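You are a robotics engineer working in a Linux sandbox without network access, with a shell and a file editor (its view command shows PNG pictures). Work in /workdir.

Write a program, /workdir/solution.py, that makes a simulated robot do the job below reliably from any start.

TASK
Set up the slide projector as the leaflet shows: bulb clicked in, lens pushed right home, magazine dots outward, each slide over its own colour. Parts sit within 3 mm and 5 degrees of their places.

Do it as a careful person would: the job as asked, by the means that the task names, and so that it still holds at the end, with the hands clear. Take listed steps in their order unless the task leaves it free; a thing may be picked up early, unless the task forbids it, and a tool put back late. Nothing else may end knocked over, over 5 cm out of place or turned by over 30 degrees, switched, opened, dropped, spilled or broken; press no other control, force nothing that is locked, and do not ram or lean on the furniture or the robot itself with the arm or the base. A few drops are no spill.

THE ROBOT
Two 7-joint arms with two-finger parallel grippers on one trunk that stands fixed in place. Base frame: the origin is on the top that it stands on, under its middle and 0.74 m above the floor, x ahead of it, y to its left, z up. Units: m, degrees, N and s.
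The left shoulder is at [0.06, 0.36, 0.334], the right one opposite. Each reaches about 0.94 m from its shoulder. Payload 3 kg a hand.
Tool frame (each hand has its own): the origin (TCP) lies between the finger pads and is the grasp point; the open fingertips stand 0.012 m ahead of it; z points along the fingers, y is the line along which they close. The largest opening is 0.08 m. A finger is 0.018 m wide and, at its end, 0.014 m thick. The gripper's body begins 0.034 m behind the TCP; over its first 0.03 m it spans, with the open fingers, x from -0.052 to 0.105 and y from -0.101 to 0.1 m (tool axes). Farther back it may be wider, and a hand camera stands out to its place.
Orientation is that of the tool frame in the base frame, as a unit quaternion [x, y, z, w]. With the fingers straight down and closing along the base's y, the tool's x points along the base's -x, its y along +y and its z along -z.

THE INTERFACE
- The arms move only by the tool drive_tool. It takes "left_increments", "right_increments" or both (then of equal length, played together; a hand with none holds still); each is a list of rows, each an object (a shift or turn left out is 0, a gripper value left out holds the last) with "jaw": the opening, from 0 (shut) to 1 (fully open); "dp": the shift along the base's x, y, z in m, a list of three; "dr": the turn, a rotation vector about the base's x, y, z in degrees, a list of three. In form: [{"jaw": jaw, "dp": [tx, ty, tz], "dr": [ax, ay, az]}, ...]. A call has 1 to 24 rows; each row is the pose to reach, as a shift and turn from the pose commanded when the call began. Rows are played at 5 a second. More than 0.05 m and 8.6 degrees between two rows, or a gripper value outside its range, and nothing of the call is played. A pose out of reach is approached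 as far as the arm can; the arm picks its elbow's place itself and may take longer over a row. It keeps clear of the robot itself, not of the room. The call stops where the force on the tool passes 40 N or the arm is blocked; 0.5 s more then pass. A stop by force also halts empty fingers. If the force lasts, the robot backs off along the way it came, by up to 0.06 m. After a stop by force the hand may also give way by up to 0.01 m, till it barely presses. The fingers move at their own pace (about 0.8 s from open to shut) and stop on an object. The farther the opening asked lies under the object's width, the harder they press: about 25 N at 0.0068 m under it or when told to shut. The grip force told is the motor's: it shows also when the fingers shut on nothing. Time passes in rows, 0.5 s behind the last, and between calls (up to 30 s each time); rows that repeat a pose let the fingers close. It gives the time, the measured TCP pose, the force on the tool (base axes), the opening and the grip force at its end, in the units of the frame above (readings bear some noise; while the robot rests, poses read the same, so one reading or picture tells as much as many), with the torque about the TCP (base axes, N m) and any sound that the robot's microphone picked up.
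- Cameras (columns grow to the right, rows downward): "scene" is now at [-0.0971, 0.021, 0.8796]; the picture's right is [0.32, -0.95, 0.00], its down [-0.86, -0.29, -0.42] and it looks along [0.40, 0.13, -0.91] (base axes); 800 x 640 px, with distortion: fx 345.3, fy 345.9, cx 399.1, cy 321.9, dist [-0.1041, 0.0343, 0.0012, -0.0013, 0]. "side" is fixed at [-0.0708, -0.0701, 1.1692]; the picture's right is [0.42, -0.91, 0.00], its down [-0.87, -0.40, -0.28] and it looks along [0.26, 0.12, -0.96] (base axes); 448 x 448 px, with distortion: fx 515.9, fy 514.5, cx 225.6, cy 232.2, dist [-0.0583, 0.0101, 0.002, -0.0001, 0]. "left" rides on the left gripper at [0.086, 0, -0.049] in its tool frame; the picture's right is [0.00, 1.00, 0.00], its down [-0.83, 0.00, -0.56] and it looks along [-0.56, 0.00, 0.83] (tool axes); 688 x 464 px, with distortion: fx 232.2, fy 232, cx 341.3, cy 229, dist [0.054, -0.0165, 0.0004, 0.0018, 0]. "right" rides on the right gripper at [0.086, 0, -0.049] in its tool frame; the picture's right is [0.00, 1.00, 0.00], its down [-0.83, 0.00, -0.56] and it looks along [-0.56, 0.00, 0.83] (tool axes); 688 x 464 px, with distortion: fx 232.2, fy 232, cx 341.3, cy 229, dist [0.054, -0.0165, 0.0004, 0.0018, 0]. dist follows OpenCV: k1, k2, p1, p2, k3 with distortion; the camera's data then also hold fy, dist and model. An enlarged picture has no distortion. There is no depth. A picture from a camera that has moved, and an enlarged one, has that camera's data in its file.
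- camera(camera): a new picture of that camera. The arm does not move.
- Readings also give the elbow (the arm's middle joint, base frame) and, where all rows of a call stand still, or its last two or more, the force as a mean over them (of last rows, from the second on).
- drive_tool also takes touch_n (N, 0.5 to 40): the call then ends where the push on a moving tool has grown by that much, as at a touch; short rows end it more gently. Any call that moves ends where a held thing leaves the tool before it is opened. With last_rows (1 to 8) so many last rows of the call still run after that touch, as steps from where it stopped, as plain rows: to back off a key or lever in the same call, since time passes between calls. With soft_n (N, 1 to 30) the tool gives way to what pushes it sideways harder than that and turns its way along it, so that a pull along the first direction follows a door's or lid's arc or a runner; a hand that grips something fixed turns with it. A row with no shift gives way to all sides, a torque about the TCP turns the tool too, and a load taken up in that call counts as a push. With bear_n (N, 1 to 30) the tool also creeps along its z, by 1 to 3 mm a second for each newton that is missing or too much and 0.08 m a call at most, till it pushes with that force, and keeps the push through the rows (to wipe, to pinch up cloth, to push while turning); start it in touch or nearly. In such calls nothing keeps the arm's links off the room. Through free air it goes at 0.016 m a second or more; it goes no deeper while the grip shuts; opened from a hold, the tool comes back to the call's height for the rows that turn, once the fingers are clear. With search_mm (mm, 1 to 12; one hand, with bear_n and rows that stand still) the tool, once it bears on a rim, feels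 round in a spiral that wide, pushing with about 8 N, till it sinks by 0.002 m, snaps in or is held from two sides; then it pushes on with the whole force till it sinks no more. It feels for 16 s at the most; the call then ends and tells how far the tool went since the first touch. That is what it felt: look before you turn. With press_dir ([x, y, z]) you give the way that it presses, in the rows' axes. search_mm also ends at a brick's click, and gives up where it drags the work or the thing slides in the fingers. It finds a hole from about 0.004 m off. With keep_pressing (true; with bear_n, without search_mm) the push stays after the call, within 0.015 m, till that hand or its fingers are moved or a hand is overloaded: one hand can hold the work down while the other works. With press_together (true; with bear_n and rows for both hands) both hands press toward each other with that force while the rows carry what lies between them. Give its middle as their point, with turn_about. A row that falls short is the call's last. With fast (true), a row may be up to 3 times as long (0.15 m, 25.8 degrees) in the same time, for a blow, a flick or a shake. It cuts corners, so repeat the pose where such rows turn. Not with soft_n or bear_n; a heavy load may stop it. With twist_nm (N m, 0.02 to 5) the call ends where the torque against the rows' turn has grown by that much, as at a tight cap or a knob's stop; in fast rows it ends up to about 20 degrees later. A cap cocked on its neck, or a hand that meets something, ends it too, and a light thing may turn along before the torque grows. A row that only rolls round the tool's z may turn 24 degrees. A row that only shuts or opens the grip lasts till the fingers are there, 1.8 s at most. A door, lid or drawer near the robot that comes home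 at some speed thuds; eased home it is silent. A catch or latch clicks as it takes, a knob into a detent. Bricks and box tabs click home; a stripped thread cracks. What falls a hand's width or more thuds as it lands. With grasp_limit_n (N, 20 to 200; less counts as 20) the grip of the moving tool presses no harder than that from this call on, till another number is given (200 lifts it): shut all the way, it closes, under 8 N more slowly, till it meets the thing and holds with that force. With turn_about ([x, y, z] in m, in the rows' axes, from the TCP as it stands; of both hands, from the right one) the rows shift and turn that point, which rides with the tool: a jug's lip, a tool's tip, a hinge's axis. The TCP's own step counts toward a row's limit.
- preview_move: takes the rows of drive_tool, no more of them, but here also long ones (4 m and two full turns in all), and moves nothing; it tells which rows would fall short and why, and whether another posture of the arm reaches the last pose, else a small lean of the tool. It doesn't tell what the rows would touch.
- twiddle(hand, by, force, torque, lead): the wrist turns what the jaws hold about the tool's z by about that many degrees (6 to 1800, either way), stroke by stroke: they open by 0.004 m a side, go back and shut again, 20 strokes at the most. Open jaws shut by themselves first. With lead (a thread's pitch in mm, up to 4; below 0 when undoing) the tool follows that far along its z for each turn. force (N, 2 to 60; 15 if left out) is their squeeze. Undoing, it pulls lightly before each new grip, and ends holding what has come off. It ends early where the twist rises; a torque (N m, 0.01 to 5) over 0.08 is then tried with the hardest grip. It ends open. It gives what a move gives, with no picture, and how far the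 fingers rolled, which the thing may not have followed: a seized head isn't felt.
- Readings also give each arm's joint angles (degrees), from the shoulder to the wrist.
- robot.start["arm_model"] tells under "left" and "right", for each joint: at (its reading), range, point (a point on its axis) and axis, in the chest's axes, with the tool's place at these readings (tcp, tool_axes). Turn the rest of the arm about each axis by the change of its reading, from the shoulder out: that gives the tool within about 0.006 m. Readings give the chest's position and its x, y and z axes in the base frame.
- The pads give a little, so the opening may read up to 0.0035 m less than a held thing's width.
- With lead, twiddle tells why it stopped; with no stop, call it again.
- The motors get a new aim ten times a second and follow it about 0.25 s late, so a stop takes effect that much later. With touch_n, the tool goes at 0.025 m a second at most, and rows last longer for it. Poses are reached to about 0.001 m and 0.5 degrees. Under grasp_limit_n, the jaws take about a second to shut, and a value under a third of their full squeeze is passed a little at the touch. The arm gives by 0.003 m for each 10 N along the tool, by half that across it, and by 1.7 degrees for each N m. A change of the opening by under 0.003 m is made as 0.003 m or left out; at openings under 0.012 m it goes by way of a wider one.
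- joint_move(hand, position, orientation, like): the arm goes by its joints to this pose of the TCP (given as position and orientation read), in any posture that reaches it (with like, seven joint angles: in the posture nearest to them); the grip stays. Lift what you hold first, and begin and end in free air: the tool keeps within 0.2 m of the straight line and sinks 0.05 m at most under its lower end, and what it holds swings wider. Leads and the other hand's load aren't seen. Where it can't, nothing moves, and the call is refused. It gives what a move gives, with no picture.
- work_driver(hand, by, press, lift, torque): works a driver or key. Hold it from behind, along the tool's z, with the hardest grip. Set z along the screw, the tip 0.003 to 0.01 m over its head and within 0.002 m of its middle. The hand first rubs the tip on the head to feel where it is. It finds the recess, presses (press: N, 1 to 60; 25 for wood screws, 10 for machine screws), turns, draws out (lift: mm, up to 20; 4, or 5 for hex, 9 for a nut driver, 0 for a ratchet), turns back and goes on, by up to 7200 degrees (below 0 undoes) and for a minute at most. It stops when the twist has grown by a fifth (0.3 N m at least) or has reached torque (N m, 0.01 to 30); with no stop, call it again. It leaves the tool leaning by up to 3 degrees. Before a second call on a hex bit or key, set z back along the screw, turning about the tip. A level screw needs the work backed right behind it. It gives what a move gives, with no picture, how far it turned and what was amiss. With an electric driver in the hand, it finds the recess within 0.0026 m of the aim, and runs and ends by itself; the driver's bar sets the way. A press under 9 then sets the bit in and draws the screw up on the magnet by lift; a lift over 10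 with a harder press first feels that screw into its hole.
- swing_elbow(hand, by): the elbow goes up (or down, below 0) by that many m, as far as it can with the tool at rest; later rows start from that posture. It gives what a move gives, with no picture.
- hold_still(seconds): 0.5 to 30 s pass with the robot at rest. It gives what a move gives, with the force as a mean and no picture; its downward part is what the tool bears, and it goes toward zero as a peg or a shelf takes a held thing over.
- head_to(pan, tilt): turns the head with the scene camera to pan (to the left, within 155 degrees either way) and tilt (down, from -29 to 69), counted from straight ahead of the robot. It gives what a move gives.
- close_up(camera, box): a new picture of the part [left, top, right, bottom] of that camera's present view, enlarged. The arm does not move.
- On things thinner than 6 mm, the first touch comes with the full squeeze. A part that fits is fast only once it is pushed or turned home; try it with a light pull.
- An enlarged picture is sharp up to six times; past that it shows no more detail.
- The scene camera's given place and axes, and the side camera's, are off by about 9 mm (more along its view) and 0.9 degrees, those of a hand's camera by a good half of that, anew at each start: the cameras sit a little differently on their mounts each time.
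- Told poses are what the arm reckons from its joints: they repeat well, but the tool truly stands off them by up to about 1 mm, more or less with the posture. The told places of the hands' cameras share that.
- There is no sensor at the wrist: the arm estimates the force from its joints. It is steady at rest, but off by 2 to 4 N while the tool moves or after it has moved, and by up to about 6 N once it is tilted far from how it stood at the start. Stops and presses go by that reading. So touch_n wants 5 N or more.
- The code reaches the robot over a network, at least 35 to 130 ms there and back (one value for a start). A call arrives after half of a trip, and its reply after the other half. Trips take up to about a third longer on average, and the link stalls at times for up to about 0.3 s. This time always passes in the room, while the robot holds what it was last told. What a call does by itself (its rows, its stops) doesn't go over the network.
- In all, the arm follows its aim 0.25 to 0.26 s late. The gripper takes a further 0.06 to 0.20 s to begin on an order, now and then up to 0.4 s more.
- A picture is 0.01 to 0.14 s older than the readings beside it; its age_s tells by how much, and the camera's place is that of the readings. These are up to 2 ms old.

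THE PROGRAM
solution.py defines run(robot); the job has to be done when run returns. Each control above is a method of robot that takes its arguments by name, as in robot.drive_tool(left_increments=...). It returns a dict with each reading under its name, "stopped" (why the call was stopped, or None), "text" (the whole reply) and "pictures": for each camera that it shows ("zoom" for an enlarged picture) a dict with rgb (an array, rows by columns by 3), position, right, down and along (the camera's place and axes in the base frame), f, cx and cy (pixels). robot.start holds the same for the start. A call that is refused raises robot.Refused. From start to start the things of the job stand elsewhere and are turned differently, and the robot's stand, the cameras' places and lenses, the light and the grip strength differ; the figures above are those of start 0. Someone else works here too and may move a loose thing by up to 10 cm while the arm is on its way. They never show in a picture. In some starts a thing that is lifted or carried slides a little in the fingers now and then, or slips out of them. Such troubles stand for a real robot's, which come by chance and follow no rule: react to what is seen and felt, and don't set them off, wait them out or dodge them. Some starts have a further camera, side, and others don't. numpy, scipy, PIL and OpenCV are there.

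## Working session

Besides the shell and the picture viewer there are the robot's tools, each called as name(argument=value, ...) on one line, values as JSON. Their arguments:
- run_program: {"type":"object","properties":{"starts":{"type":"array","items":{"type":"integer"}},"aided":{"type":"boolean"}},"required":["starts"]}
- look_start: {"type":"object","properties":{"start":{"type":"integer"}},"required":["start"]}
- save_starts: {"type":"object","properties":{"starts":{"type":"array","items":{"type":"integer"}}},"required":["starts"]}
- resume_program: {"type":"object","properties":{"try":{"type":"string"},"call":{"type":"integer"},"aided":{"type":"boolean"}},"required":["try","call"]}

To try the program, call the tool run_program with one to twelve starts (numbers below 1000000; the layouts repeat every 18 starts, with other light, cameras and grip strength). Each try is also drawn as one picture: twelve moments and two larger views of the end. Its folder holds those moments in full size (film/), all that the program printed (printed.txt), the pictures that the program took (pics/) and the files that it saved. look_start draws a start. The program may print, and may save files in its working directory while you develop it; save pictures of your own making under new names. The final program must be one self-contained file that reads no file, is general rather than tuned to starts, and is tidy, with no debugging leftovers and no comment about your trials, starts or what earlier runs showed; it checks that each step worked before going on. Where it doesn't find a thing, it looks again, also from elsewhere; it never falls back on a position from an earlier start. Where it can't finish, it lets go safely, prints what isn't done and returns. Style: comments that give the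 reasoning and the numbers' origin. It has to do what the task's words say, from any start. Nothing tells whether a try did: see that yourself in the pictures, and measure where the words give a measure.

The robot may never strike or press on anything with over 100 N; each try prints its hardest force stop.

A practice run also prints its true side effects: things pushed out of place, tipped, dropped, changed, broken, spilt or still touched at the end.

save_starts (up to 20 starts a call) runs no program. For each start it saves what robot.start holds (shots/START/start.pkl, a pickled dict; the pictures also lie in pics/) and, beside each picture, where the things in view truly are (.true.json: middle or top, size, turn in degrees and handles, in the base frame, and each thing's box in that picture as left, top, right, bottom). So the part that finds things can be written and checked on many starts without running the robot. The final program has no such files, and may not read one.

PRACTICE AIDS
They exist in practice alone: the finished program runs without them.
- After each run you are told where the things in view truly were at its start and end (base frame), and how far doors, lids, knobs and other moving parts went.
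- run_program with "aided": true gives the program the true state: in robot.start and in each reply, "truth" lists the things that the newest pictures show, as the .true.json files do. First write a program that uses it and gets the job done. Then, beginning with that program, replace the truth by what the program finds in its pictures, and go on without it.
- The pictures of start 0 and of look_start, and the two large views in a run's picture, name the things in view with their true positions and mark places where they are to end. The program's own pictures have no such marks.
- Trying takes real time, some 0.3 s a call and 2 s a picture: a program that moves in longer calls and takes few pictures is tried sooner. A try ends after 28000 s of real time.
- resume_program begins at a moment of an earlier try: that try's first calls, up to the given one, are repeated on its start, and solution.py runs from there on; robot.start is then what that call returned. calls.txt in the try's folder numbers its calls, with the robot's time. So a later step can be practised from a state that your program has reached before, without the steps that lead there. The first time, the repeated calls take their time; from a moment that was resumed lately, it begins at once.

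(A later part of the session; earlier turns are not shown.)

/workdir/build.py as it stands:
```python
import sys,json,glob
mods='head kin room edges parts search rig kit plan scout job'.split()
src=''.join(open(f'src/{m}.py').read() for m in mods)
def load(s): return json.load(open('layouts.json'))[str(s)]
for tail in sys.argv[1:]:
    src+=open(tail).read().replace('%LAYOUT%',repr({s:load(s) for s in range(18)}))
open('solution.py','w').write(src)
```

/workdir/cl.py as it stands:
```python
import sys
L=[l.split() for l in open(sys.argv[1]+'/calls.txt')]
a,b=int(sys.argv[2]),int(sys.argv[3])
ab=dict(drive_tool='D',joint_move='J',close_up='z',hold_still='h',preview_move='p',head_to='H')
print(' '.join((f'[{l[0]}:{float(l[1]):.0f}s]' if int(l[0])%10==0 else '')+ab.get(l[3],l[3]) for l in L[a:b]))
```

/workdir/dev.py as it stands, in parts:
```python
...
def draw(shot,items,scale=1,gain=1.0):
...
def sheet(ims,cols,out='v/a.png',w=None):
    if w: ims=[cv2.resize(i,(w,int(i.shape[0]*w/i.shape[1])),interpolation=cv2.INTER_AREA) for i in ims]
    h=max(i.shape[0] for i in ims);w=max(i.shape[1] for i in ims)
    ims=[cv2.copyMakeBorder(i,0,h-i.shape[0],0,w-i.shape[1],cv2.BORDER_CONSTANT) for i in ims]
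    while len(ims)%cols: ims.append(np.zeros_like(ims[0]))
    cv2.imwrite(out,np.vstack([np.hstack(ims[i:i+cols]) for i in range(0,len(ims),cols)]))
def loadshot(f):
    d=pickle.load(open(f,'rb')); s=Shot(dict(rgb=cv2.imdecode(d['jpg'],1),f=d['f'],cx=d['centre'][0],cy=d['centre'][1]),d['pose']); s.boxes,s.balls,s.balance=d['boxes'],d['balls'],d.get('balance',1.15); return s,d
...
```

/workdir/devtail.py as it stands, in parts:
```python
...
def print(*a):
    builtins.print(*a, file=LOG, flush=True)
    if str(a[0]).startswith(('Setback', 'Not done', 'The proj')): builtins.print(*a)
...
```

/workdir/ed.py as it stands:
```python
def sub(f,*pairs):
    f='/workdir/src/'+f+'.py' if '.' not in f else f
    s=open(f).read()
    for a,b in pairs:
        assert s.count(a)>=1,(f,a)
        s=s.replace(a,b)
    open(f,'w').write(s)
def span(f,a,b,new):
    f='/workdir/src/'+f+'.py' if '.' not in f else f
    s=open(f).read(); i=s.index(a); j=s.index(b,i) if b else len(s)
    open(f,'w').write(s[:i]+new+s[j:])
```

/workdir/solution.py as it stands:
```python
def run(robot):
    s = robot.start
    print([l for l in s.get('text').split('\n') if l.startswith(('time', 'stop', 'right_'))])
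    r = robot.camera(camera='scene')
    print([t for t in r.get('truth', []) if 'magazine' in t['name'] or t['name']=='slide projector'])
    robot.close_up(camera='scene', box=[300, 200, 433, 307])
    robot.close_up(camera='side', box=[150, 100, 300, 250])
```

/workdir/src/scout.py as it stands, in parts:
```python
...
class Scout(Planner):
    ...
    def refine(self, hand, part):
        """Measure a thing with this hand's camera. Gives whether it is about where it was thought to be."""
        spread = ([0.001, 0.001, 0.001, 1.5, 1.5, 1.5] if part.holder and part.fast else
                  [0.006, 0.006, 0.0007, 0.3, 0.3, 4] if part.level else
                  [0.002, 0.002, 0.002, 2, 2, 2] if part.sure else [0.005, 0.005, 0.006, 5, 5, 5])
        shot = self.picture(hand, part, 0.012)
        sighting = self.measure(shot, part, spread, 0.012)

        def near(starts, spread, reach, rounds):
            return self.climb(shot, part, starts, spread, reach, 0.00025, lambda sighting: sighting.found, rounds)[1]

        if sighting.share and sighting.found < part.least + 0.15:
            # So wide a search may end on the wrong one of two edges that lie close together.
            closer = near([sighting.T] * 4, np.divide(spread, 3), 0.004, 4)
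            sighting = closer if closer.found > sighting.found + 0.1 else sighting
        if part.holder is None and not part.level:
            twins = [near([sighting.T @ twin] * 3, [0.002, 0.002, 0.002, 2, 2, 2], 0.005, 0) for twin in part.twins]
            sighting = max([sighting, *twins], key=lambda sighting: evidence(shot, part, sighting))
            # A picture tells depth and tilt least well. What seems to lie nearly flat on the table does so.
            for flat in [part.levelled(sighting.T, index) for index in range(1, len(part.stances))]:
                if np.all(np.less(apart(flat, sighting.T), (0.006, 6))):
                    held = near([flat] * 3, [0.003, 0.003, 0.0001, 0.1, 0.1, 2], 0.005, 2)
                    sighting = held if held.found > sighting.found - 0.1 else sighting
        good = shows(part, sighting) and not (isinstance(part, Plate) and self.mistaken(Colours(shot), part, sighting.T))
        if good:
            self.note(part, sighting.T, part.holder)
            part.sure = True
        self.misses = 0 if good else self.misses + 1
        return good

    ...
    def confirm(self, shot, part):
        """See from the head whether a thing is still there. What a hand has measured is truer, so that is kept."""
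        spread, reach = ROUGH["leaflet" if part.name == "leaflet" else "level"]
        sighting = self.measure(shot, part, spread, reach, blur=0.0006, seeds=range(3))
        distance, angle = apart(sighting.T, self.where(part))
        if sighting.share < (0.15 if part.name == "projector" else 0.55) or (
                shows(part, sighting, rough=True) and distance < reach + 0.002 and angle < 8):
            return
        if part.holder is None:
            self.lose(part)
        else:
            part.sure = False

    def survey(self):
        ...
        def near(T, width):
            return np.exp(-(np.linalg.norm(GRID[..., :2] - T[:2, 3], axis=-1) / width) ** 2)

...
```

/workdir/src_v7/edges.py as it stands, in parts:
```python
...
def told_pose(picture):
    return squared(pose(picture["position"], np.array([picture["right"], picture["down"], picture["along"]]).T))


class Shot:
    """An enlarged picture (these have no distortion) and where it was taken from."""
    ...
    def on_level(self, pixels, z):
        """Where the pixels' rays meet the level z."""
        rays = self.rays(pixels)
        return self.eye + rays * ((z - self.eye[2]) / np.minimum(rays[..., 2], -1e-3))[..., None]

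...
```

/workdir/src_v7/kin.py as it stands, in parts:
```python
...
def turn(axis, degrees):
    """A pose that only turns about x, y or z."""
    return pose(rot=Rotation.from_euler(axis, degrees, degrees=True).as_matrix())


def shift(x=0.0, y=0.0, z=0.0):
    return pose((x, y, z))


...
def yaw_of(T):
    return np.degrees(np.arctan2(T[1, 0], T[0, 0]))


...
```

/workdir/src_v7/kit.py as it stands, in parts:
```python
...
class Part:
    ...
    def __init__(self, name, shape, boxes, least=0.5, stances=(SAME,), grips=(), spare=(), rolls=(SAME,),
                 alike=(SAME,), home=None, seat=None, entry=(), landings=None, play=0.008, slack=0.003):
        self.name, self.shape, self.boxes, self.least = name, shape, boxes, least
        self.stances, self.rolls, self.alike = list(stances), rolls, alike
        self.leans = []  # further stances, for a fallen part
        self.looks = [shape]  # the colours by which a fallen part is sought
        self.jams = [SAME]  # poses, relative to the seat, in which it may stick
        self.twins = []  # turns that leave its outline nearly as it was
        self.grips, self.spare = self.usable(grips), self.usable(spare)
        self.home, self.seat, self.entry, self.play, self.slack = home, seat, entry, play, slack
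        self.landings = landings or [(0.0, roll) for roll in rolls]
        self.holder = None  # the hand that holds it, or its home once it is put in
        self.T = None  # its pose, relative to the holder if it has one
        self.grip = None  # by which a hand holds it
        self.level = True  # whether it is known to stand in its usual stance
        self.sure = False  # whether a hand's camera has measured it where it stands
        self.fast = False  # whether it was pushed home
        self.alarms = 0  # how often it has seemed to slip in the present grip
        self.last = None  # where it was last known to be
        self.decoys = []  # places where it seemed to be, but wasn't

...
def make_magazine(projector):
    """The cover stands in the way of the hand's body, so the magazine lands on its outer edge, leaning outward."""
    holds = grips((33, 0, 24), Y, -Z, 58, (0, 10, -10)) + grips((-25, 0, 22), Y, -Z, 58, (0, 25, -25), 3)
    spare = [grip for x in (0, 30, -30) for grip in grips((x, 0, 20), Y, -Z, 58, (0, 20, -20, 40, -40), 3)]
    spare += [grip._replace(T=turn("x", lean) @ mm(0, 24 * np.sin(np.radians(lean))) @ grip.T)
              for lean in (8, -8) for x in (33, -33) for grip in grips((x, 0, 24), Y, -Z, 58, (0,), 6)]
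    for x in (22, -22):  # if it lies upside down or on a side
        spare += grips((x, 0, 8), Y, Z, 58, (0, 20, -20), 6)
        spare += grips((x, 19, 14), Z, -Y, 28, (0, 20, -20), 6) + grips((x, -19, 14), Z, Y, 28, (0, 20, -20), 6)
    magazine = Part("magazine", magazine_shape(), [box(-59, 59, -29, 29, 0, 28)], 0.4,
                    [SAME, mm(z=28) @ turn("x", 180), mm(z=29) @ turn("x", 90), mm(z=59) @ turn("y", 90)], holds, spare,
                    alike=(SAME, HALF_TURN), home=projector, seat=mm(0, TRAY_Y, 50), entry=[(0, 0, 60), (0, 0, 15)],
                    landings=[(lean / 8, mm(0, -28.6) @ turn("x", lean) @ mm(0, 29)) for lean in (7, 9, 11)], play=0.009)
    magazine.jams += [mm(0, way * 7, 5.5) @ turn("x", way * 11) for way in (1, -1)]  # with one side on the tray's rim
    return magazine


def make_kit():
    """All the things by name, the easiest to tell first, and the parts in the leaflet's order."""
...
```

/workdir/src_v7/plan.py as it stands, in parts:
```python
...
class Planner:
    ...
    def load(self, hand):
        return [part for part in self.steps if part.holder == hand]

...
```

```bash
cd /workdir && cat runs/073_start626/printed.txt; python3 cl.py runs/073_start626 235 310 | cut -c1-220; cat devtail.py | head -80; cat dv.py
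```

```text
Setback: the magazine doesn't go in.
Setback: the magazine doesn't go in.
Setback: the right hand didn't get there: stopped in row 5 (right hand): the held thing left the tool; the commanded pose is now the measured one.
Setback: the red slide seems to have slipped.
The projector is set up.
h z z D [240:347s]J J p h z z z J p h [250:360s]z D D D D h z J J J [260:376s]p h z z D h z z D D [270:388s]D h z z D D D D h J [280:417s]J J J h z z z z z J [290:430s]J J p h z z D h z z [300:442s]D D h z z D D D D h [3


# ================================================================ development harness
import pickle, time, sys, re
np.set_printoptions(precision=3, suppress=True, linewidth=200)
NAMES = {'slide projector': 'projector', 'condenser lens': 'condenser', 'lamp house cover': 'cover', 'projection lens': 'lens', 'slide magazine': 'magazine', 'projector bulb': 'bulb'}
import builtins
LOG = open('log.txt', 'w')
def print(*a):
    builtins.print(*a, file=LOG, flush=True)
    if str(a[0]).startswith(('Setback', 'Not done', 'The proj')): builtins.print(*a)
COUNT = [0]; T0 = time.time()
def overlay(shot, shape, T, screens):
    im = np.ascontiguousarray(shot.rgb[..., ::-1])
    m = Marks(shape, T, shot, 0.001, screens, most=5000)
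    if len(m.index):
        for p, a in zip(m.pixels, m.agreement(np.zeros(len(m.index)), 0.0005).max(1)):
            cv2.circle(im, tuple((p * 16).astype(int)), 16, (0, 255, 0) if a > 0.4 else (0, 0, 255), -1, cv2.LINE_AA, 4)
    return im
def truth_pose(t, bulb_yaw=0):
    n = NAMES.get(t['name'], t['name']); c = np.array(t['centre']); T = pose(c) @ turn('z', t['yaw'])
    if n == 'bulb': return n, pose(c) @ turn('z', bulb_yaw) @ turn('y', 90) if t['tilt'] > 45 else pose(c)
    if n == 'lens': return n, T @ turn('y', 90)
    if n in ('condenser', 'heat filter') or n.endswith(' slide'): return n, T
    return n, T @ shift(z=-t['size'][2] / 2)
_measure = Scout.measure
def measure(self, shot, part, spread, reach, axes=None, blur=0.00025, seeds=range(6)):
    who = sys._getframe(1).f_code.co_name
    r = _measure(self, shot, part, spread, reach, axes, blur, seeds)
    if who == 'confirm' and (r.share < 0.15 or shows(part, r, True)): return r
    if who != 'fitted': record(self, shot, part, self.where(part), r, spread, reach, axes, who)
    return r
_climb = Scout.climb
def climb(self, shot, part, starts, spread, reach, blur, worth, rounds, axes=None):
    r = _climb(self, shot, part, starts, spread, reach, blur, worth, rounds, axes)
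    if r[0] > 0 and (shot.size[0] < 1000 or part.last is not None) and r[1].found > 0.3: record(self, shot, part, starts[0], r[1], spread, reach, axes, 'climb%d w%.3f' % (rounds, r[0]))
    return r
Scout.climb = climb
def record(self, shot, part, T0, r, spread, reach, axes, who):
    T, found, share = r
    screens = self.screens(T0[:3, 3], part)
    COUNT[0] += 1
    name = 'f%03d_%s' % (COUNT[0], part.name.replace(' ', '_'))
    cv2.imwrite(name + '.jpg', overlay(shot, part.shape, T, screens))
    pickle.dump(dict(jpg=cv2.imencode('.jpg', shot.rgb, [1, 96])[1], f=shot.f, centre=shot.centre, pose=shot.pose, boxes=shot.boxes, balls=shot.balls, balance=shot.balance, T0=T0, T=T, spread=spread, reach=reach, screens=screens, axes=axes, part=part.name, who=who, found=found, share=share), open(name + '.pkl', 'wb'))
    A = pose(T0[:3, 3]) if axes is None else axes
    D = inv(A) @ T @ inv(T0) @ A
    tr = [truth_pose(t)[1][:3, 3] for t in self.rig.read.get('truth', []) if NAMES.get(t['name'], t['name']) == part.name]
    print('   ', name, who, 'found %.2f share %.2f' % (found, share), 'moved', (D[:3, 3] * 1000).round(1), Rotation.from_matrix(D[:3, :3]).as_rotvec(degrees=True).round(1), 'vs truth' if tr else '', ((T[:3, 3] - tr[0]) * 1000).round(1) if tr else '')
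Scout.measure = measure
_do = Rig.do
SKIP = re.compile(r'^(hardest press|left_|right_|chest|head pan|time:|stops so far|(left|right) joints allow)')
SEEN = {}
def do(self, control, **a):
    try: r = _do(self, control, **a)
    except Setback as e:
        print('      > REFUSED', control, str(e)[:150]); raise
    for t in r.get('truth') or []:
        n = NAMES.get(t['name'], t['name']); c = np.array(t.get('centre', [0, 0, 0])); p = JOB[0].kit.get(n) if JOB[0] else None
        if p is not None and p.holder in OTHER: SEEN.pop(n, None); continue
        if n in SEEN and np.linalg.norm(SEEN[n][0] - c) > 0.003: print('      ! TRULY MOVED', n, ((c - SEEN[n][0]) * 1000).round(), 'between', SEEN[n][1], r.get('time'), control)
        SEEN[n] = c, r.get('time')
    if 'bear_n' in a and 'search_mm' not in a:
        h = 'left' if 'left_increments' in a else 'right'; print('      > BEAR', h, r[h + '_position'], r[h + '_force'], len(a[h + '_increments']), np.round(a[h + '_increments'][-1]['dp'], 3))
    if control == 'joint_move' and np.abs(self.angles(a['hand']) - a['like']).max() > 8: print('      > unlike', (self.angles(a['hand']) - a['like']).round())
    if control not in ('close_up', 'preview_move'):
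        for l in r.get('text', '').split('\n'):
            if l and not SKIP.match(l):
                print('      >', control, '%.1f' % r.get('time', 0), l.replace('the force on the tool changed by as much as was asked', 'TOUCH').replace("; the commanded pose now lies on the row's line, as far along as the tool got", '')[:200])
    return r
Rig.do = do
def show(x):
    if isinstance(x, Part): return x.name
    if isinstance(x, Visit): return 'visit %.1f %s' % (x.cost, x.angles.round() if x.poses else '')
    if isinstance(x, Grip): return 'grip w%.0f c%.1f' % (x.width * 1000, x.cost)
    if isinstance(x, (str, bool, np.bool_)) or x is None: return str(x)
    if isinstance(x, float): return '%.3g' % x
    if isinstance(x, tuple): return ' '.join(map(show, x))
    return ''
def trace(cls, name, before=True, after=None):
from dev import *
import dev; everything(); from dev import *
exec(open('devtail.py').read().split('_measure = ')[0].replace("LOG = open('log.txt', 'w')","LOG=sys.stdout").replace('def print','def _print'))
LAY=json.load(open('layouts.json'))
def truths(d,start):
    tr=dict(truth_pose(t,t.get('azimuth',0)) for t in LAY[str(start%18)].values())
    tr.update(dict(truth_pose(t) for t in d.get('truth') or [] if 'yaw' in t and NAMES.get(t['name'],t['name'])!='bulb')); return tr
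def loadstate(f):
    d=pickle.load(open(f,'rb')); rig=Rig.__new__(Rig); rig.read,rig.mount,rig.head=d['read'],d['mount'],d['head']; rig.rested=True
    J=Job(rig)
    for n,q in d['parts'].items():
        p=J.kit[n]
        for k in 'T level sure fast last decoys seat'.split(): setattr(p,k,q[k])
        p.holder=J.kit.get(q['holder'],q['holder'])
        if q['grip']: p.grip=(p.grips+p.spare+[Grip(*q['grip'])])[q['gi']]
    J.walls,J.bare,J.failures,J.area,J.table=d['walls'],d['bare'],d['failures'],d['area'],d['table']; J.racks={J.kit[n]:b for n,b in d['racks'].items()}
    J.doubt=d.get('doubt',J.doubt*0.1)
    return J
def gi(p,g): return ([x is g for x in p.grips+p.spare]+[True]).index(True)
```

```bash
cd /workdir && ls runs/073_start626 runs/073_start626/pics | head -120 | tr '\n' ' '; sed -n 222,300p runs/073_start626/calls.txt | cut -c1-170; cat dev.py
```

```text
runs/073_start626: calls.txt film film.png pics printed.txt solution.py  runs/073_start626/pics: 000_left.json 000_left.png 000_right.json 000_right.png 000_scene.json 000_scene.png 000_side.json 000_side.png 009_zoom.json 009_zoom.png 010_zoom.json 010_zoom.png 011_zoom.json 011_zoom.png 012_zoom.json 012_zoom.png 016_zoom.json 016_zoom.png 017_zoom.json 017_zoom.png 018_zoom.json 018_zoom.png 019_zoom.json 019_zoom.png 024_zoom.json 024_zoom.png 034_zoom.json 034_zoom.png 041_zoom.json 041_zoom.png 042_zoom.json 042_zoom.png 059_zoom.json 059_zoom.png 060_zoom.json 060_zoom.png 061_zoom.json 061_zoom.png 071_zoom.json 071_zoom.png 072_zoom.json 072_zoom.png 079_zoom.json 079_zoom.png 089_zoom.json 089_zoom.png 090_zoom.json 090_zoom.png 093_zoom.json 093_zoom.png 094_zoom.json 094_zoom.png 103_zoom.json 103_zoom.png 104_zoom.json 104_zoom.png 110_zoom.json 110_zoom.png 118_zoom.json 118_zoom.png 125_zoom.json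 125_zoom.png 126_zoom.json 126_zoom.png 130_zoom.json 130_zoom.png 131_zoom.json 131_zoom.png 138_zoom.json 138_zoom.png 139_zoom.json 139_zoom.png 146_zoom.json 146_zoom.png 153_zoom.json 153_zoom.png 159_zoom.json 159_zoom.png 160_zoom.json 160_zoom.png 163_zoom.json 163_zoom.png 164_zoom.json 164_zoom.png 171_zoom.json 171_zoom.png 172_zoom.json 172_zoom.png 179_zoom.json 179_zoom.png 186_zoom.json 186_zoom.png 192_zoom.json 192_zoom.png 193_zoom.json 193_zoom.png 196_zoom.json 196_zoom.png 197_zoom.json 197_zoom.png 205_zoom.json 205_zoom.png 206_zoom.json 206_zoom.png 215_zoom.json 215_zoom.png 226_zoom.json 226_zoom.png 233_zoom.json 233_zoom.png 240_zoom.json 222 325.3 s close_up
223 327.0 s joint_move
224 328.8 s joint_move
225 330.5 s joint_move
226 332.3 s joint_move
227 333.3 s joint_move
228 334.6 s drive_tool
229 335.8 s hold_still
230 335.9 s close_up
231 336.6 s close_up
232 337.8 s joint_move
233 339.3 s joint_move
234 340.8 s joint_move
235 341.9 s joint_move
236 343.0 s hold_still
237 343.1 s close_up
238 343.9 s close_up
239 345.7 s drive_tool
240 346.7 s joint_move
241 348.7 s joint_move
242 348.8 s preview_move
243 349.9 s hold_still
244 350.0 s close_up
245 352.7 s close_up
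246 355.9 s close_up
247 359.1 s joint_move
248 359.2 s preview_move
249 360.3 s hold_still
250 360.4 s close_up
251 361.8 s drive_tool
252 364.7 s drive_tool
253 366.4 s drive_tool
254 368.5 s drive_tool
255 369.7 s hold_still
256 369.7 s close_up
257 371.6 s joint_move
258 374.3 s joint_move
259 376.2 s joint_move
260 376.3 s preview_move
261 377.4 s hold_still
262 377.5 s close_up
263 378.2 s close_up
264 381.5 s drive_tool
265 382.7 s hold_still
266 382.8 s close_up
267 383.6 s close_up
268 385.9 s drive_tool
269 387.1 s drive_tool
270 388.1 s drive_tool
271 389.2 s hold_still
272 389.3 s close_up
273 390.1 s close_up
274 392.4 s drive_tool
275 409.5 s drive_tool
276 410.6 s drive_tool
277 412.4 s drive_tool
278 413.5 s hold_still
279 414.6 s joint_move
280 416.8 s joint_move
281 419.1 s joint_move
282 420.1 s joint_move
283 421.2 s hold_still
284 421.3 s close_up
285 421.4 s close_up
286 421.5 s close_up
287 421.6 s close_up
288 424.0 s close_up
289 427.5 s joint_move
290 430.4 s joint_move
291 432.3 s joint_move
292 432.3 s preview_move
293 433.5 s hold_still
294 433.6 s close_up
295 434.3 s close_up
296 437.4 s drive_tool
297 438.6 s hold_still
298 438.6 s close_up
299 439.2 s close_up
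300 441.6 s drive_tool
import pickle,time,sys,json,glob,os
for f in ('head','kin','room','edges','parts','search'): exec(open(f'/workdir/src/{f}.py').read())
np.set_printoptions(precision=3,suppress=True,linewidth=200)
def draw(shot,items,scale=1,gain=1.0):
    im=cv2.resize(np.clip(shot.rgb[...,::-1]*float(gain),0,255).astype(np.uint8),None,fx=scale,fy=scale,interpolation=cv2.INTER_CUBIC)
    for shape,T in items:
        m=Marks(shape,T,shot,0.001,most=5000)
        if not len(m.index): continue
        ag=m.agreement(np.zeros(len(m.index)),0.0005).max(1)
        for p,a in zip(m.pixels,ag):
            cv2.circle(im,tuple(((p+0.5)*scale*16-8).astype(int)),16,(0,255,0) if a>0.4 else (0,0,255),-1,cv2.LINE_AA,4)
    return im
def sheet(ims,cols,out='v/a.png',w=None):
    if w: ims=[cv2.resize(i,(w,int(i.shape[0]*w/i.shape[1])),interpolation=cv2.INTER_AREA) for i in ims]
    h=max(i.shape[0] for i in ims);w=max(i.shape[1] for i in ims)
    ims=[cv2.copyMakeBorder(i,0,h-i.shape[0],0,w-i.shape[1],cv2.BORDER_CONSTANT) for i in ims]
    while len(ims)%cols: ims.append(np.zeros_like(ims[0]))
    cv2.imwrite(out,np.vstack([np.hstack(ims[i:i+cols]) for i in range(0,len(ims),cols)]))
def loadshot(f):
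    d=pickle.load(open(f,'rb')); s=Shot(dict(rgb=cv2.imdecode(d['jpg'],1),f=d['f'],cx=d['centre'][0],cy=d['centre'][1]),d['pose']); s.boxes,s.balls,s.balance=d['boxes'],d['balls'],d.get('balance',1.15); return s,d
def everything():
    for f in 'rig kit plan scout job'.split(): exec(open(f'/workdir/src/{f}.py').read(),globals())
```

```bash
cd /workdir && ls runs/073_start626/pics | grep png | sed -n '58,85p' | tr '\n' ' '; cd runs/073_start626/pics; python3 ../../../mont.py ../../../v/a.png 4 480 $(ls *_zoom.png | awk -F_ '$1>=255 && $1<=312'); ls *_zoom.png | awk -F_ '$1>=255 && $1<=312'; cat ../../../src/rig.py | sed -n 95,178p
```

```text
244_zoom.png 245_zoom.png 252_zoom.png 253_zoom.png 262_zoom.png 263_zoom.png 269_zoom.png 270_zoom.png 276_zoom.png 277_zoom.png 278_zoom.png 283_zoom.png 289_zoom.png 296_zoom.png 297_zoom.png 300_zoom.png 301_zoom.png 306_zoom.png 307_zoom.png 319_zoom.png 320_zoom.png 321_zoom.png 322_zoom.png 323_zoom.png 330_zoom.png 331_zoom.png 334_zoom.png 335_zoom.png 262_zoom.png
263_zoom.png
269_zoom.png
270_zoom.png
276_zoom.png
277_zoom.png
278_zoom.png
283_zoom.png
289_zoom.png
296_zoom.png
297_zoom.png
300_zoom.png
301_zoom.png
306_zoom.png
307_zoom.png
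                trouble = self.glide(hand, link_frames(hand, line[1:])[:, 7])
            if trouble and ("force" in trouble or "blocked" in trouble):
                self.bend(hand, line[0])  # it mustn't stay leaning on what it met
            if trouble:
                raise Setback(f"the {hand} arm didn't get there: {trouble}")

    def zoom(self, camera, T, points):
        """An enlarged picture of these points by a camera that stands at T."""
        lens = self.lens[camera]
        local = apply(inv(T), points)
        local[:, 2] = np.maximum(local[:, 2], 0.3 * np.linalg.norm(local, axis=1))
        size = np.array(np.shape(lens["rgb"])[1::-1])
        pixels = np.clip(local[:, :2] / local[:, 2:] * lens["f"] + [lens["cx"], lens["cy"]], 0, size)
        # Past six times there is no more detail.
        half = size / 2 * np.clip((np.ptp(pixels, axis=0) / size).max() * 1.06, 1 / 6, 1)
        middle = np.clip((pixels.min(0) + pixels.max(0)) / 2, half, size - half)
        limits = np.round([*(middle - half), *(middle + half)]).astype(int).tolist()
        return self.do("close_up", camera=camera, box=limits)["pictures"]["zoom"]

    def camera_pose(self, camera):
        """A hand camera's place follows from the tool's reading, which is truer than its told place."""
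        return self.tool(camera) @ self.mount[camera] if camera in OTHER else self.head @ self.mount[camera]

    def framed(self, camera, picture):
        """The picture with its camera's place, and with the parts of the robot that may be in the way."""
        shot = Shot(picture, self.camera_pose(camera), self.balance[camera])
        for hand in OTHER:
            boxes = hand_boxes(self.width(hand))[len(HAND_BOXES) if hand == camera else 0:]
            shot.boxes += [(T, half + 0.001) for T, half in placed(self.tool(hand), boxes)]
            balls = np.column_stack([arm_balls(link_frames(hand, self.angles(hand)))[0], BALLS[:, 3]])
            shot.balls = np.vstack([shot.balls, balls[BALL_LINK < (4 if hand == camera else 7)]])
        shot.balls = np.vstack([shot.balls, FRAME_BALLS[FRAME_BALLS[:, 2] < 0.7]])
        return shot

    def shot(self, camera, points):
        """An enlarged picture of these points."""
        self.rest()
        return self.framed(camera, self.zoom(camera, self.camera_pose(camera), points))

    def align(self, camera, shape, pictures, T, passes):
        """Find how a camera really sits, from where it shows a part of the robot whose pose is T.

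        Each pass has a spread, a reach and a blur. The error is largest along the view, so the fit starts anew
        from farther and nearer until it finds over half of the edges; a false fit finds a third at most.
        """
        told = inv(T) @ self.camera_pose(camera)
        shots = [Shot(picture, told) for picture in pictures]
        rng = np.random.default_rng(0)
        for attempt in range(30):
            seems = told @ pose(rng.normal(size=3) * passes[0][0][:3] * (attempt > 0)) @ inv(told)
            for spread, reach, blur in passes:
                seems, found, _ = fit(shape, seems, shots, spread, reach, axes=seems @ told, blur=blur)
            if found > 0.55:
                self.mount[camera] = self.mount[camera] @ inv(told) @ inv(seems) @ told
                return True
        return False

    def calibrate(self, hand):
        """Align a hand's camera by the open fingers. It is off by some 5 mm and half a degree."""
        self.rest()
        tool, w = self.tool(hand), self.width(hand) * 500
        fingers = [corners(placed(tool, [box(-10, 10, side * (w - 6), side * (w + 30), -24, 18)])) for side in (1, -1)]
        pictures = [self.zoom(hand, self.camera_pose(hand), finger) for finger in fingers]
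        return self.align(hand, fingers_shape(w / 500), pictures, tool,
                          [([0.004, 0.004, 0.008, 0.4, 0.4, 0.4], 0.009, 0.00025), ([0.002] * 3 + [0.3] * 3, 0.0008, 0.0001)])

    def overview(self):
        """The table from the head, at about a pixel for a millimetre, pieced together from four enlarged pictures."""
        self.rest()
        f, size = 900, np.array([1600, 1000])
        whole = np.zeros((size[1], size[0], 3), np.uint8)
        for side in itertools.product((-1, 1), repeat=2):
            rays = np.array([[0, 0, 1], [*(size * side / 2 / f), 1]]) - np.append(side, 0) * [[0.02], [0]]
            picture = self.zoom("scene", np.eye(4), rays)
            k = f / picture["f"]
            warp = np.array([[k, 0, size[0] / 2 - k * picture["cx"]], [0, k, size[1] / 2 - k * picture["cy"]]])
            cv2.warpAffine(np.asarray(picture["rgb"]), warp, tuple(size), whole, borderMode=cv2.BORDER_TRANSPARENT)
        self.head = told_pose(picture)
        picture = {"rgb": whole, "f": f, "cx": size[0] / 2, "cy": size[1] / 2}
        if not self.head_aligned:
            # The head's camera is off by some 9 mm and 0.9 degrees; the arms' feet put that right.
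            self.head_aligned = self.align("scene", feet_shape(), [picture], np.eye(4), [
                ([0.008, 0.008, 0.009] + [0.55] * 3, 0.025, 0.0007), ([0.003] * 3 + [0.3] * 3, 0.006, 0.0007)])
        return self.framed("scene", picture)
```

View /workdir/v/a.png

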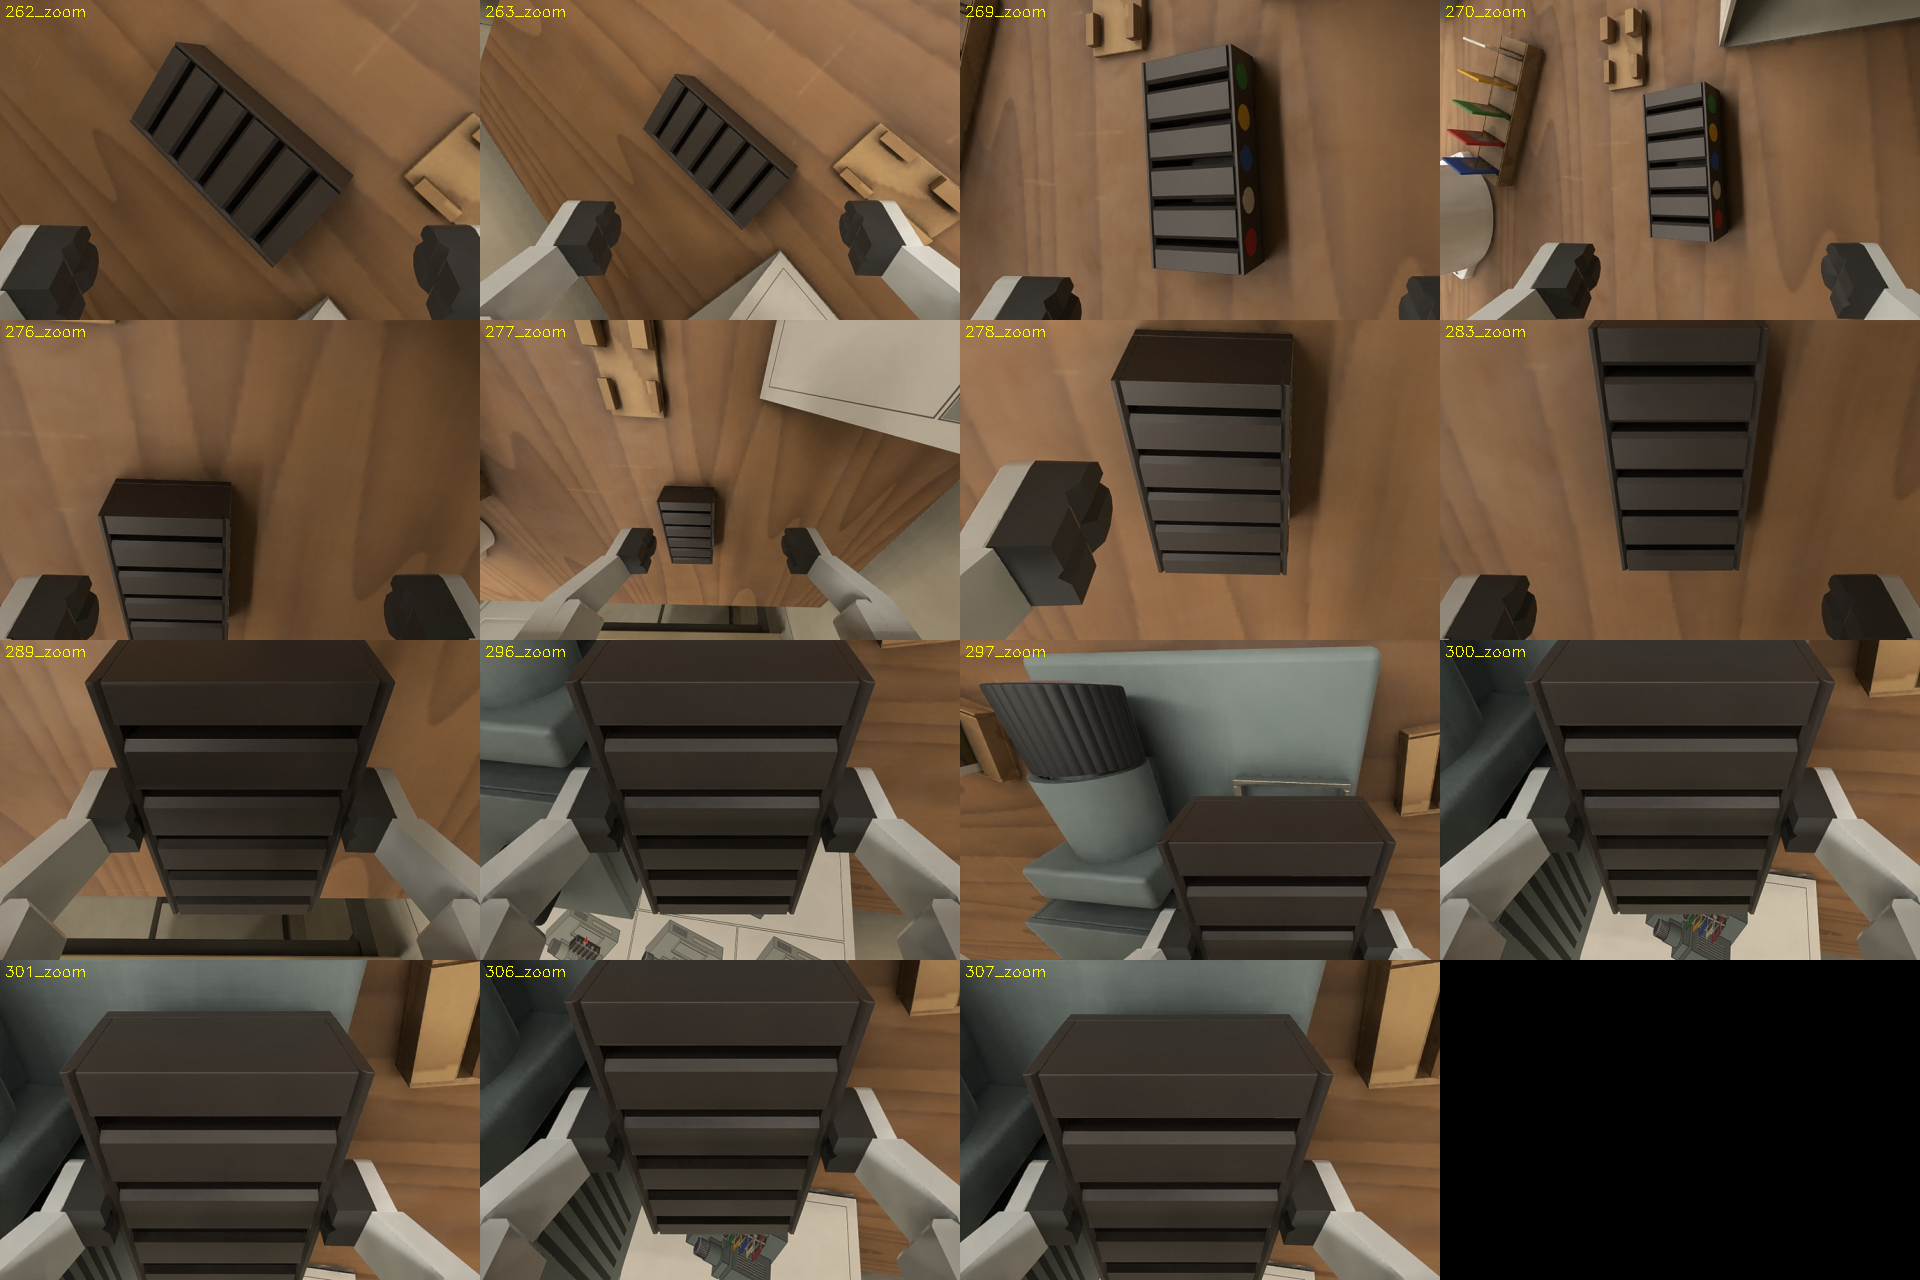

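```bash
cd /workdir && cat src/edges.py | sed -n 120,283p; cat runs/073_start626/pics/278_zoom.json
```

```text
def box_solids(boxes):
    """Boxes as convex solids."""
    return [np.column_stack([n, -n @ T[:3, 3] - np.tile(half, 2)])
            for T, half in boxes for n in [np.vstack([T[:3, :3].T, -T[:3, :3].T])]]


def told_pose(picture):
    return squared(pose(picture["position"], np.array([picture["right"], picture["down"], picture["along"]]).T))


class Shot:
    """An enlarged picture (these have no distortion) and where it was taken from."""

    def __init__(self, picture, T, balance=1.0):
        self.pose, self.balance = T, balance  # the latter undoes the camera's colour cast
        self.rgb = np.asarray(picture["rgb"])
        self.f, self.centre = picture["f"], np.array([picture["cx"], picture["cy"]])
        self.size = np.array(self.rgb.shape[1::-1])
        self.boxes, self.balls = [], np.zeros((0, 4))  # the robot's own parts, which may be in the way
        r, g, b = np.moveaxis(np.log(cv2.GaussianBlur(self.rgb.astype(np.float32), (0, 0), 0.8) + 30), -1, 0)
        # Brightness, warmth and greenness. Shade changes only the first, so the two others weigh more.
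        self.channels = np.dstack([(r + g + b) / 3, (r - b) * 1.2, (g - (r + b) / 2) * 1.5])

    @property
    def eye(self):
        return self.pose[:3, 3]

    def project(self, points):
        local = ((points - self.eye).reshape(-1, 3) @ self.pose[:3, :3]).reshape(np.shape(points))
        return local[..., :2] / np.maximum(local[..., 2:], 1e-4) * self.f + self.centre

    def rays(self, pixels):
        xy = (np.asarray(pixels, float) - self.centre) / self.f
        return np.concatenate([xy, np.ones_like(xy[..., :1])], -1) @ self.pose[:3, :3].T

    def on_level(self, pixels, z):
        """Where the pixels' rays meet the level z."""
        rays = self.rays(pixels)
        return self.eye + rays * ((z - self.eye[2]) / np.minimum(rays[..., 2], -1e-3))[..., None]

    def sees(self, points, screens=(), border=4):
        pixels = self.project(points)
        ok = ((pixels > border) & (pixels < self.size - 1 - border)).all(1)
        ok[ok] = ~hidden(points[ok], self.eye, box_solids(self.boxes) + list(screens))
        if len(self.balls):
            way = points - self.eye
            to_ball = self.balls[:, :3] - self.eye
            s = np.clip(way @ to_ball.T / (way ** 2).sum(1)[:, None], 0, 1)
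            miss = np.linalg.norm(s[..., None] * way[:, None] - to_ball, axis=-1)
            ok &= (miss > self.balls[:, 3]).all(1)
        return ok

    def sample(self, image, pixels):
        flat = pixels.reshape(-1, pixels.shape[-2], 2).astype(np.float32)
        values = cv2.remap(image, flat[..., 0], flat[..., 1], cv2.INTER_LINEAR, borderMode=cv2.BORDER_REPLICATE)
        return values.reshape(pixels.shape[:-1] + image.shape[2:])


class Marks:
    """For each visible edge point of a posed shape: the picture's best edges across it, within `reach` (m)."""

    def __init__(self, shape, T, shot, reach, screens=(), most=900):
        points, along, outward, tone, shows = shape.seen_from(apply(inv(T), shot.eye))
        self.expected = shows.sum()
        shows[shows] = shot.sees(apply(T, points[shows]), screens)
        self.index = np.nonzero(shows)[0]
        if len(self.index) > most:
            self.index = self.index[np.linspace(0, len(self.index) - 1, most).astype(int)]
        self.shot, self.points, self.share = shot, points[self.index], shows.sum() / max(self.expected, 1)
        along, outward, tone = along[self.index], outward[self.index], tone[self.index]
        self.pixels = shot.project(apply(T, self.points))
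        if not len(self.index):
            return
        tangent = unit(shot.project(apply(T, self.points + 1e-4 * along)) - self.pixels + 1e-12)
        self.normal = tangent[:, ::-1] * [1, -1]
        beyond = shot.project(apply(T, self.points + 1e-4 * outward)) - self.pixels
        self.normal *= np.where((beyond * self.normal).sum(1) < 0, -1, 1)[:, None]
        self.scale = shot.f / np.median(apply(inv(shot.pose) @ T, self.points)[:, 2])  # pixels for a metre
        n = int(np.ceil(max(reach * self.scale, 3))) + 2
        across = self.pixels[:, None] + np.arange(-n, n + 1)[:, None] * self.normal[:, None]
        profile = np.mean([shot.sample(shot.channels, across + s * tangent[:, None]) for s in range(-4, 5, 2)], 0)
        step = profile[:, :-2] - profile[:, 2:]
        slope = np.linalg.norm(step, axis=-1)
        left, middle, right = slope[:, :-2], slope[:, 1:-1], slope[:, 2:]
        # Any clear edge counts about the same; a step of 0.06 (a few grey levels) counts half.
        strength = np.where((middle > left) & (middle >= right), middle ** 2 / (middle ** 2 + 0.06 ** 2), 0)
        strength *= np.where((step[:, 1:-1] * tone[:, None]).sum(-1) < 0, 0.1, 1)
        offset = np.arange(-n + 2, n - 1) + 0.5 * (left - right) / np.minimum(left - 2 * middle + right, -1e-9)
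        best = np.argsort(-strength, 1)[:, :6]
        self.strength = np.take_along_axis(strength, best, 1)
        self.offset = np.where(self.strength > 0, np.take_along_axis(offset, best, 1), 1e3)

    def shifts(self, T):
        """How far each point moves across its edge, in pixels, if the part stands at T."""
        return ((self.shot.project(apply(T, self.points)) - self.pixels) * self.normal).sum(1)

    def slopes(self, T, axes):
        """The points' shifts for each metre along, and radian about, these axes (a pose in the shape's frame)."""
        return np.stack([self.shifts(T @ axes @ twist(d * 1e-6) @ inv(axes)) * 1e6 for d in np.eye(6)], 1)

    def width(self, blur):
        return max(blur * self.scale, 0.8)

    def agreement(self, shifts, blur):
        """For each point and edge, 0 to 1: how well that edge of the picture lies within about `blur` (m) of it."""
        return self.strength / (1 + ((self.offset - shifts[:, None]) / self.width(blur)) ** 2) ** 2

    def scores(self, moves, slopes, blur):
        """The summed agreement for many moves at once, from some 200 of the points."""
        every = len(self.index) // 200 + 1
        shifts = np.float32(moves @ slopes[::every].T / self.width(blur))
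        best = np.zeros_like(shifts)
        for strength, offset in zip(np.float32(self.strength[::every].T), np.float32(self.offset[::every].T / self.width(blur))):
            np.maximum(best, strength / np.square(1 + np.square(offset - shifts)), out=best)
        return best.mean(1) * len(self.index)


def fit(shape, T, shots, spread, reach, screens=(), axes=None, blur=0.00025, seed=0):
    """Move a shape until its edges lie on the pictures' edges.

    spread is how far the true pose may be from T, in m and degrees, along and about the given axes (a pose;
    the base's axes through the shape's origin if left out); reach is how far the edges are sought. Gives the
    pose, the share of the visible edge points that found an edge there, and the share that was in view.
    """
    spread = np.append(spread[:3], np.radians(spread[3:])) + 1e-7
    prior = pose(T[:3, 3]) if axes is None else axes
    axes = inv(T) @ prior
    rng = np.random.default_rng(seed)

    def departure(T):
        D = inv(prior) @ T @ axes
        return np.append(D[:3, 3], Rotation.from_matrix(D[:3, :3]).as_rotvec())

    for stage in range(4):
        marks = [m for m in (Marks(shape, T, s, reach, screens) for s in shots) if len(m.index) >= 8]
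        if not marks:
            return T, 0.0, 0.0
        slopes = [m.slopes(T, axes) for m in marks]
        count = sum(len(m.index) for m in marks)
        move, start = np.zeros(6), departure(T)
        if stage == 0 and reach > 0.001:
            # Parallel edges make false fits, so try many poses at once and close in on the best few.
            leverage = np.sqrt(np.mean(np.vstack([(J / m.scale) ** 2 for J, m in zip(slopes, marks)]), 0))
            step, kept = np.minimum(spread, 0.4 * reach / (leverage + 1e-9)), np.zeros((1, 6))
            for narrow in (1, 0.45, 0.2, 0.1):
                tries = np.vstack([kept, kept[rng.integers(len(kept), size=500)] + rng.normal(size=(500, 6)) * step * narrow])
                score = sum(m.scores(tries, J, max(reach * narrow * 0.25, blur)) for J, m in zip(slopes, marks)) / count
                kept = tries[np.argsort(0.002 * (((tries + start) / spread) ** 2).sum(1) - score)[:12]]
            move = kept[0]
        for width in (2.5, 2, 1.5, 1, 1, 1) if stage < 2 else (1, 1, 1):
            H, g = np.diag(spread ** -2.0), -(move + start) / spread ** 2
            for J, m in zip(slopes, marks):
                shifts = J @ move
                w = m.agreement(shifts, blur * width)
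                pull = (w * (m.offset - shifts[:, None])).sum(1) / (w.sum(1) + 1e-9)
                # Neighbouring points err alike, so ten of them count as one measurement.
                w = w.max(1) / m.width(blur) ** 2 * 0.1
                H += (J.T * w) @ J
                g += J.T @ (w * pull)
            move = move + np.linalg.solve(H, g)
        T = squared(T @ axes @ twist(move) @ inv(axes))
        reach = max(reach / 3, 4 * blur)
    found = sum(m.agreement(J @ move, 2 * blur).max(1).sum() for J, m in zip(slopes, marks)) / count
    return T, found, max(m.share for m in marks)
{"position": [0.4422, -0.1667, 0.1512], "right": [0.9984, 0.0579, 0.0007], "down": [0.0476, -0.827, 0.5601], "along": [0.033, -0.5591, -0.8285], "f": 715.6, "cx": 503.9, "cy": -21.0, "age_s": 0.03}
```

```bash
cd /workdir && cat > t96.py <<'E'
from dv import *
from PIL import Image
kit,steps=make_kit(); m=kit['magazine']
def ld(n):
    d=json.load(open(f'runs/073_start626/pics/{n}_zoom.json')); d['rgb']=np.array(Image.open(f'runs/073_start626/pics/{n}_zoom.png').convert('RGB'))
    return Shot(d,told_pose(d))
ims=[]
for n in (276,278,283):
    s=ld(n); res=[]
    c=s.on_level(np.array([s.size/2]),0.02)[0]
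    for dy in np.arange(-0.09,0.06,0.011):
      for dx in (-0.02,0,0.02):
        T=shift(c[0]+dx,c[1]+dy)@turn('z',93)
        res.append(fit(m.shape,T,[s],[0.006,0.006,0.004,0.7,0.7,4],0.012))
    res.sort(key=lambda r:-r[1]); seen=[]
    for T,f,sh in res:
        if all(np.linalg.norm(T[:3,3]-q)>0.006 for q in seen):
            seen.append(T[:3,3]); print(n,T[:3,3],round(yaw_of(T),1),round(f,2),round(sh,2))
            if len(seen)<=2: ims.append(draw(s,[(m.shape,T)]))
        if len(seen)>3: break
sheet(ims,4,w=480)
E
OMP_NUM_THREADS=1 python3 t96.py
```

```text
276 [ 0.414 -0.339  0.003] 91.2 0.72 0.81
276 [ 0.414 -0.321  0.   ] 91.4 0.51 0.97
276 [ 0.414 -0.295  0.003] 91.0 0.34 1.0
276 [ 0.415 -0.31   0.003] 91.1 0.29 1.0
278 [ 0.414 -0.339  0.003] 91.1 0.75 1.0
278 [ 0.413 -0.317  0.003] 91.1 0.58 0.91
278 [ 0.413 -0.295  0.003] 91.1 0.56 0.7
278 [ 0.414 -0.361  0.003] 91.1 0.55 1.0
283 [ 0.414 -0.339  0.003] 91.1 0.78 0.92
283 [ 0.414 -0.317  0.003] 91.1 0.73 0.76
283 [ 0.413 -0.295  0.003] 91.1 0.73 0.6
283 [ 0.414 -0.361  0.003] 91.1 0.57 1.0
```

```bash
cd /workdir && python3 - <<'E'
from ed import *
sub('kit',("""        self.twins = []  # turns that leave its outline nearly as it was
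""","""        self.twins = []  # turns that leave its outline nearly as it was
        self.echoes = []  # shifts under which most of its edges fall on one another
"""),
("""    magazine.jams += [""","""    magazine.echoes = [mm(k * PITCH) for k in (-2, -1, 1, 2)]
    magazine.jams += ["""))
sub('scout',("""        if part.holder is None and not part.level:
            twins =""","""        if part.holder is None:
            echoes = [near([sighting.T @ echo] * 2, np.divide(spread, 3), 0.004, 0) for echo in part.echoes]
            sighting = max([sighting, *echoes], key=lambda sighting: sighting.found * sighting.share)
        if part.holder is None and not part.level:
            twins ="""))
E
cat > t97.py <<'E'
from dv import *
kit,steps=make_kit(); m=kit['magazine']
fs=sorted(glob.glob('runs/*/f*_magazine.pkl'))
rng=np.random.default_rng(0); rng.shuffle(fs); n=0; R=[]
for f in fs:
    s,d=loadshot(f)
    if d['who']!='refine' or d['T'][2,3]>0.02 or d['found']<0.4: continue
    sp=np.divide(d['spread'],3)
    e=[fit(m.shape,d['T']@E,[s],sp,0.004,d['screens']) for E in m.echoes]
    b=max(x[1]*x[2] for x in e); a=d['found']*d['share']; R.append((b/a,a,b,f)); n+=1
    if n>=150: break
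R.sort(reverse=True); print(n)
for r in R[:12]: print(np.round(r[:3],2),r[3])
print(np.percentile([r[0] for r in R],[5,50,95]))
E
OMP_NUM_THREADS=1 python3 t97.py
```

```text
Traceback (most recent call last):
  File "/workdir/t97.py", line 6, in <module>
    s,d=loadshot(f)
        ~~~~~~~~^^^
  File "/workdir/dev.py", line 20, in loadshot
    d=pickle.load(open(f,'rb')); s=Shot(dict(rgb=cv2.imdecode(d['jpg'],1),f=d['f'],cx=d['centre'][0],cy=d['centre'][1]),d['pose']); s.boxes,s.balls,s.balance=d['boxes'],d['balls'],d.get('balance',1.15); return s,d
                                                                                                                                                              ~^^^^^^^^^
KeyError: 'boxes'
```

```bash
cd /workdir && sed -i 's/^    s,d=loadshot(f)/    try: s,d=loadshot(f)\n    except KeyError: continue/' t97.py && OMP_NUM_THREADS=1 python3 t97.py
```

```text
150
[0.99 0.39 0.39] runs/056_start417/f172_magazine.pkl
[0.87 0.72 0.62] runs/023_start1/f051_magazine.pkl
[0.83 0.71 0.59] runs/042_start200/f054_magazine.pkl
[0.83 0.71 0.59] runs/028_start2/f051_magazine.pkl
[0.82 0.77 0.63] runs/030_start16/f079_magazine.pkl
[0.81 0.75 0.61] runs/045_start238/f034_magazine.pkl
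[0.81 0.8  0.65] runs/045_start238/f032_magazine.pkl
[0.81 0.7  0.57] runs/051_start405/f059_magazine.pkl
[0.81 0.83 0.67] runs/034_start170/f051_magazine.pkl
[0.8  0.69 0.56] runs/029_start11/f054_magazine.pkl
[0.8  0.8  0.64] runs/031_start13/f078_magazine.pkl
[0.8  0.75 0.6 ] runs/031_start3/f047_magazine.pkl
[0.704 0.75  0.807]
```

```bash
cd /workdir && python3 build.py devtail.py && python3 -c "import ast;ast.parse(open('solution.py').read())"
```

```text
(no output)
```

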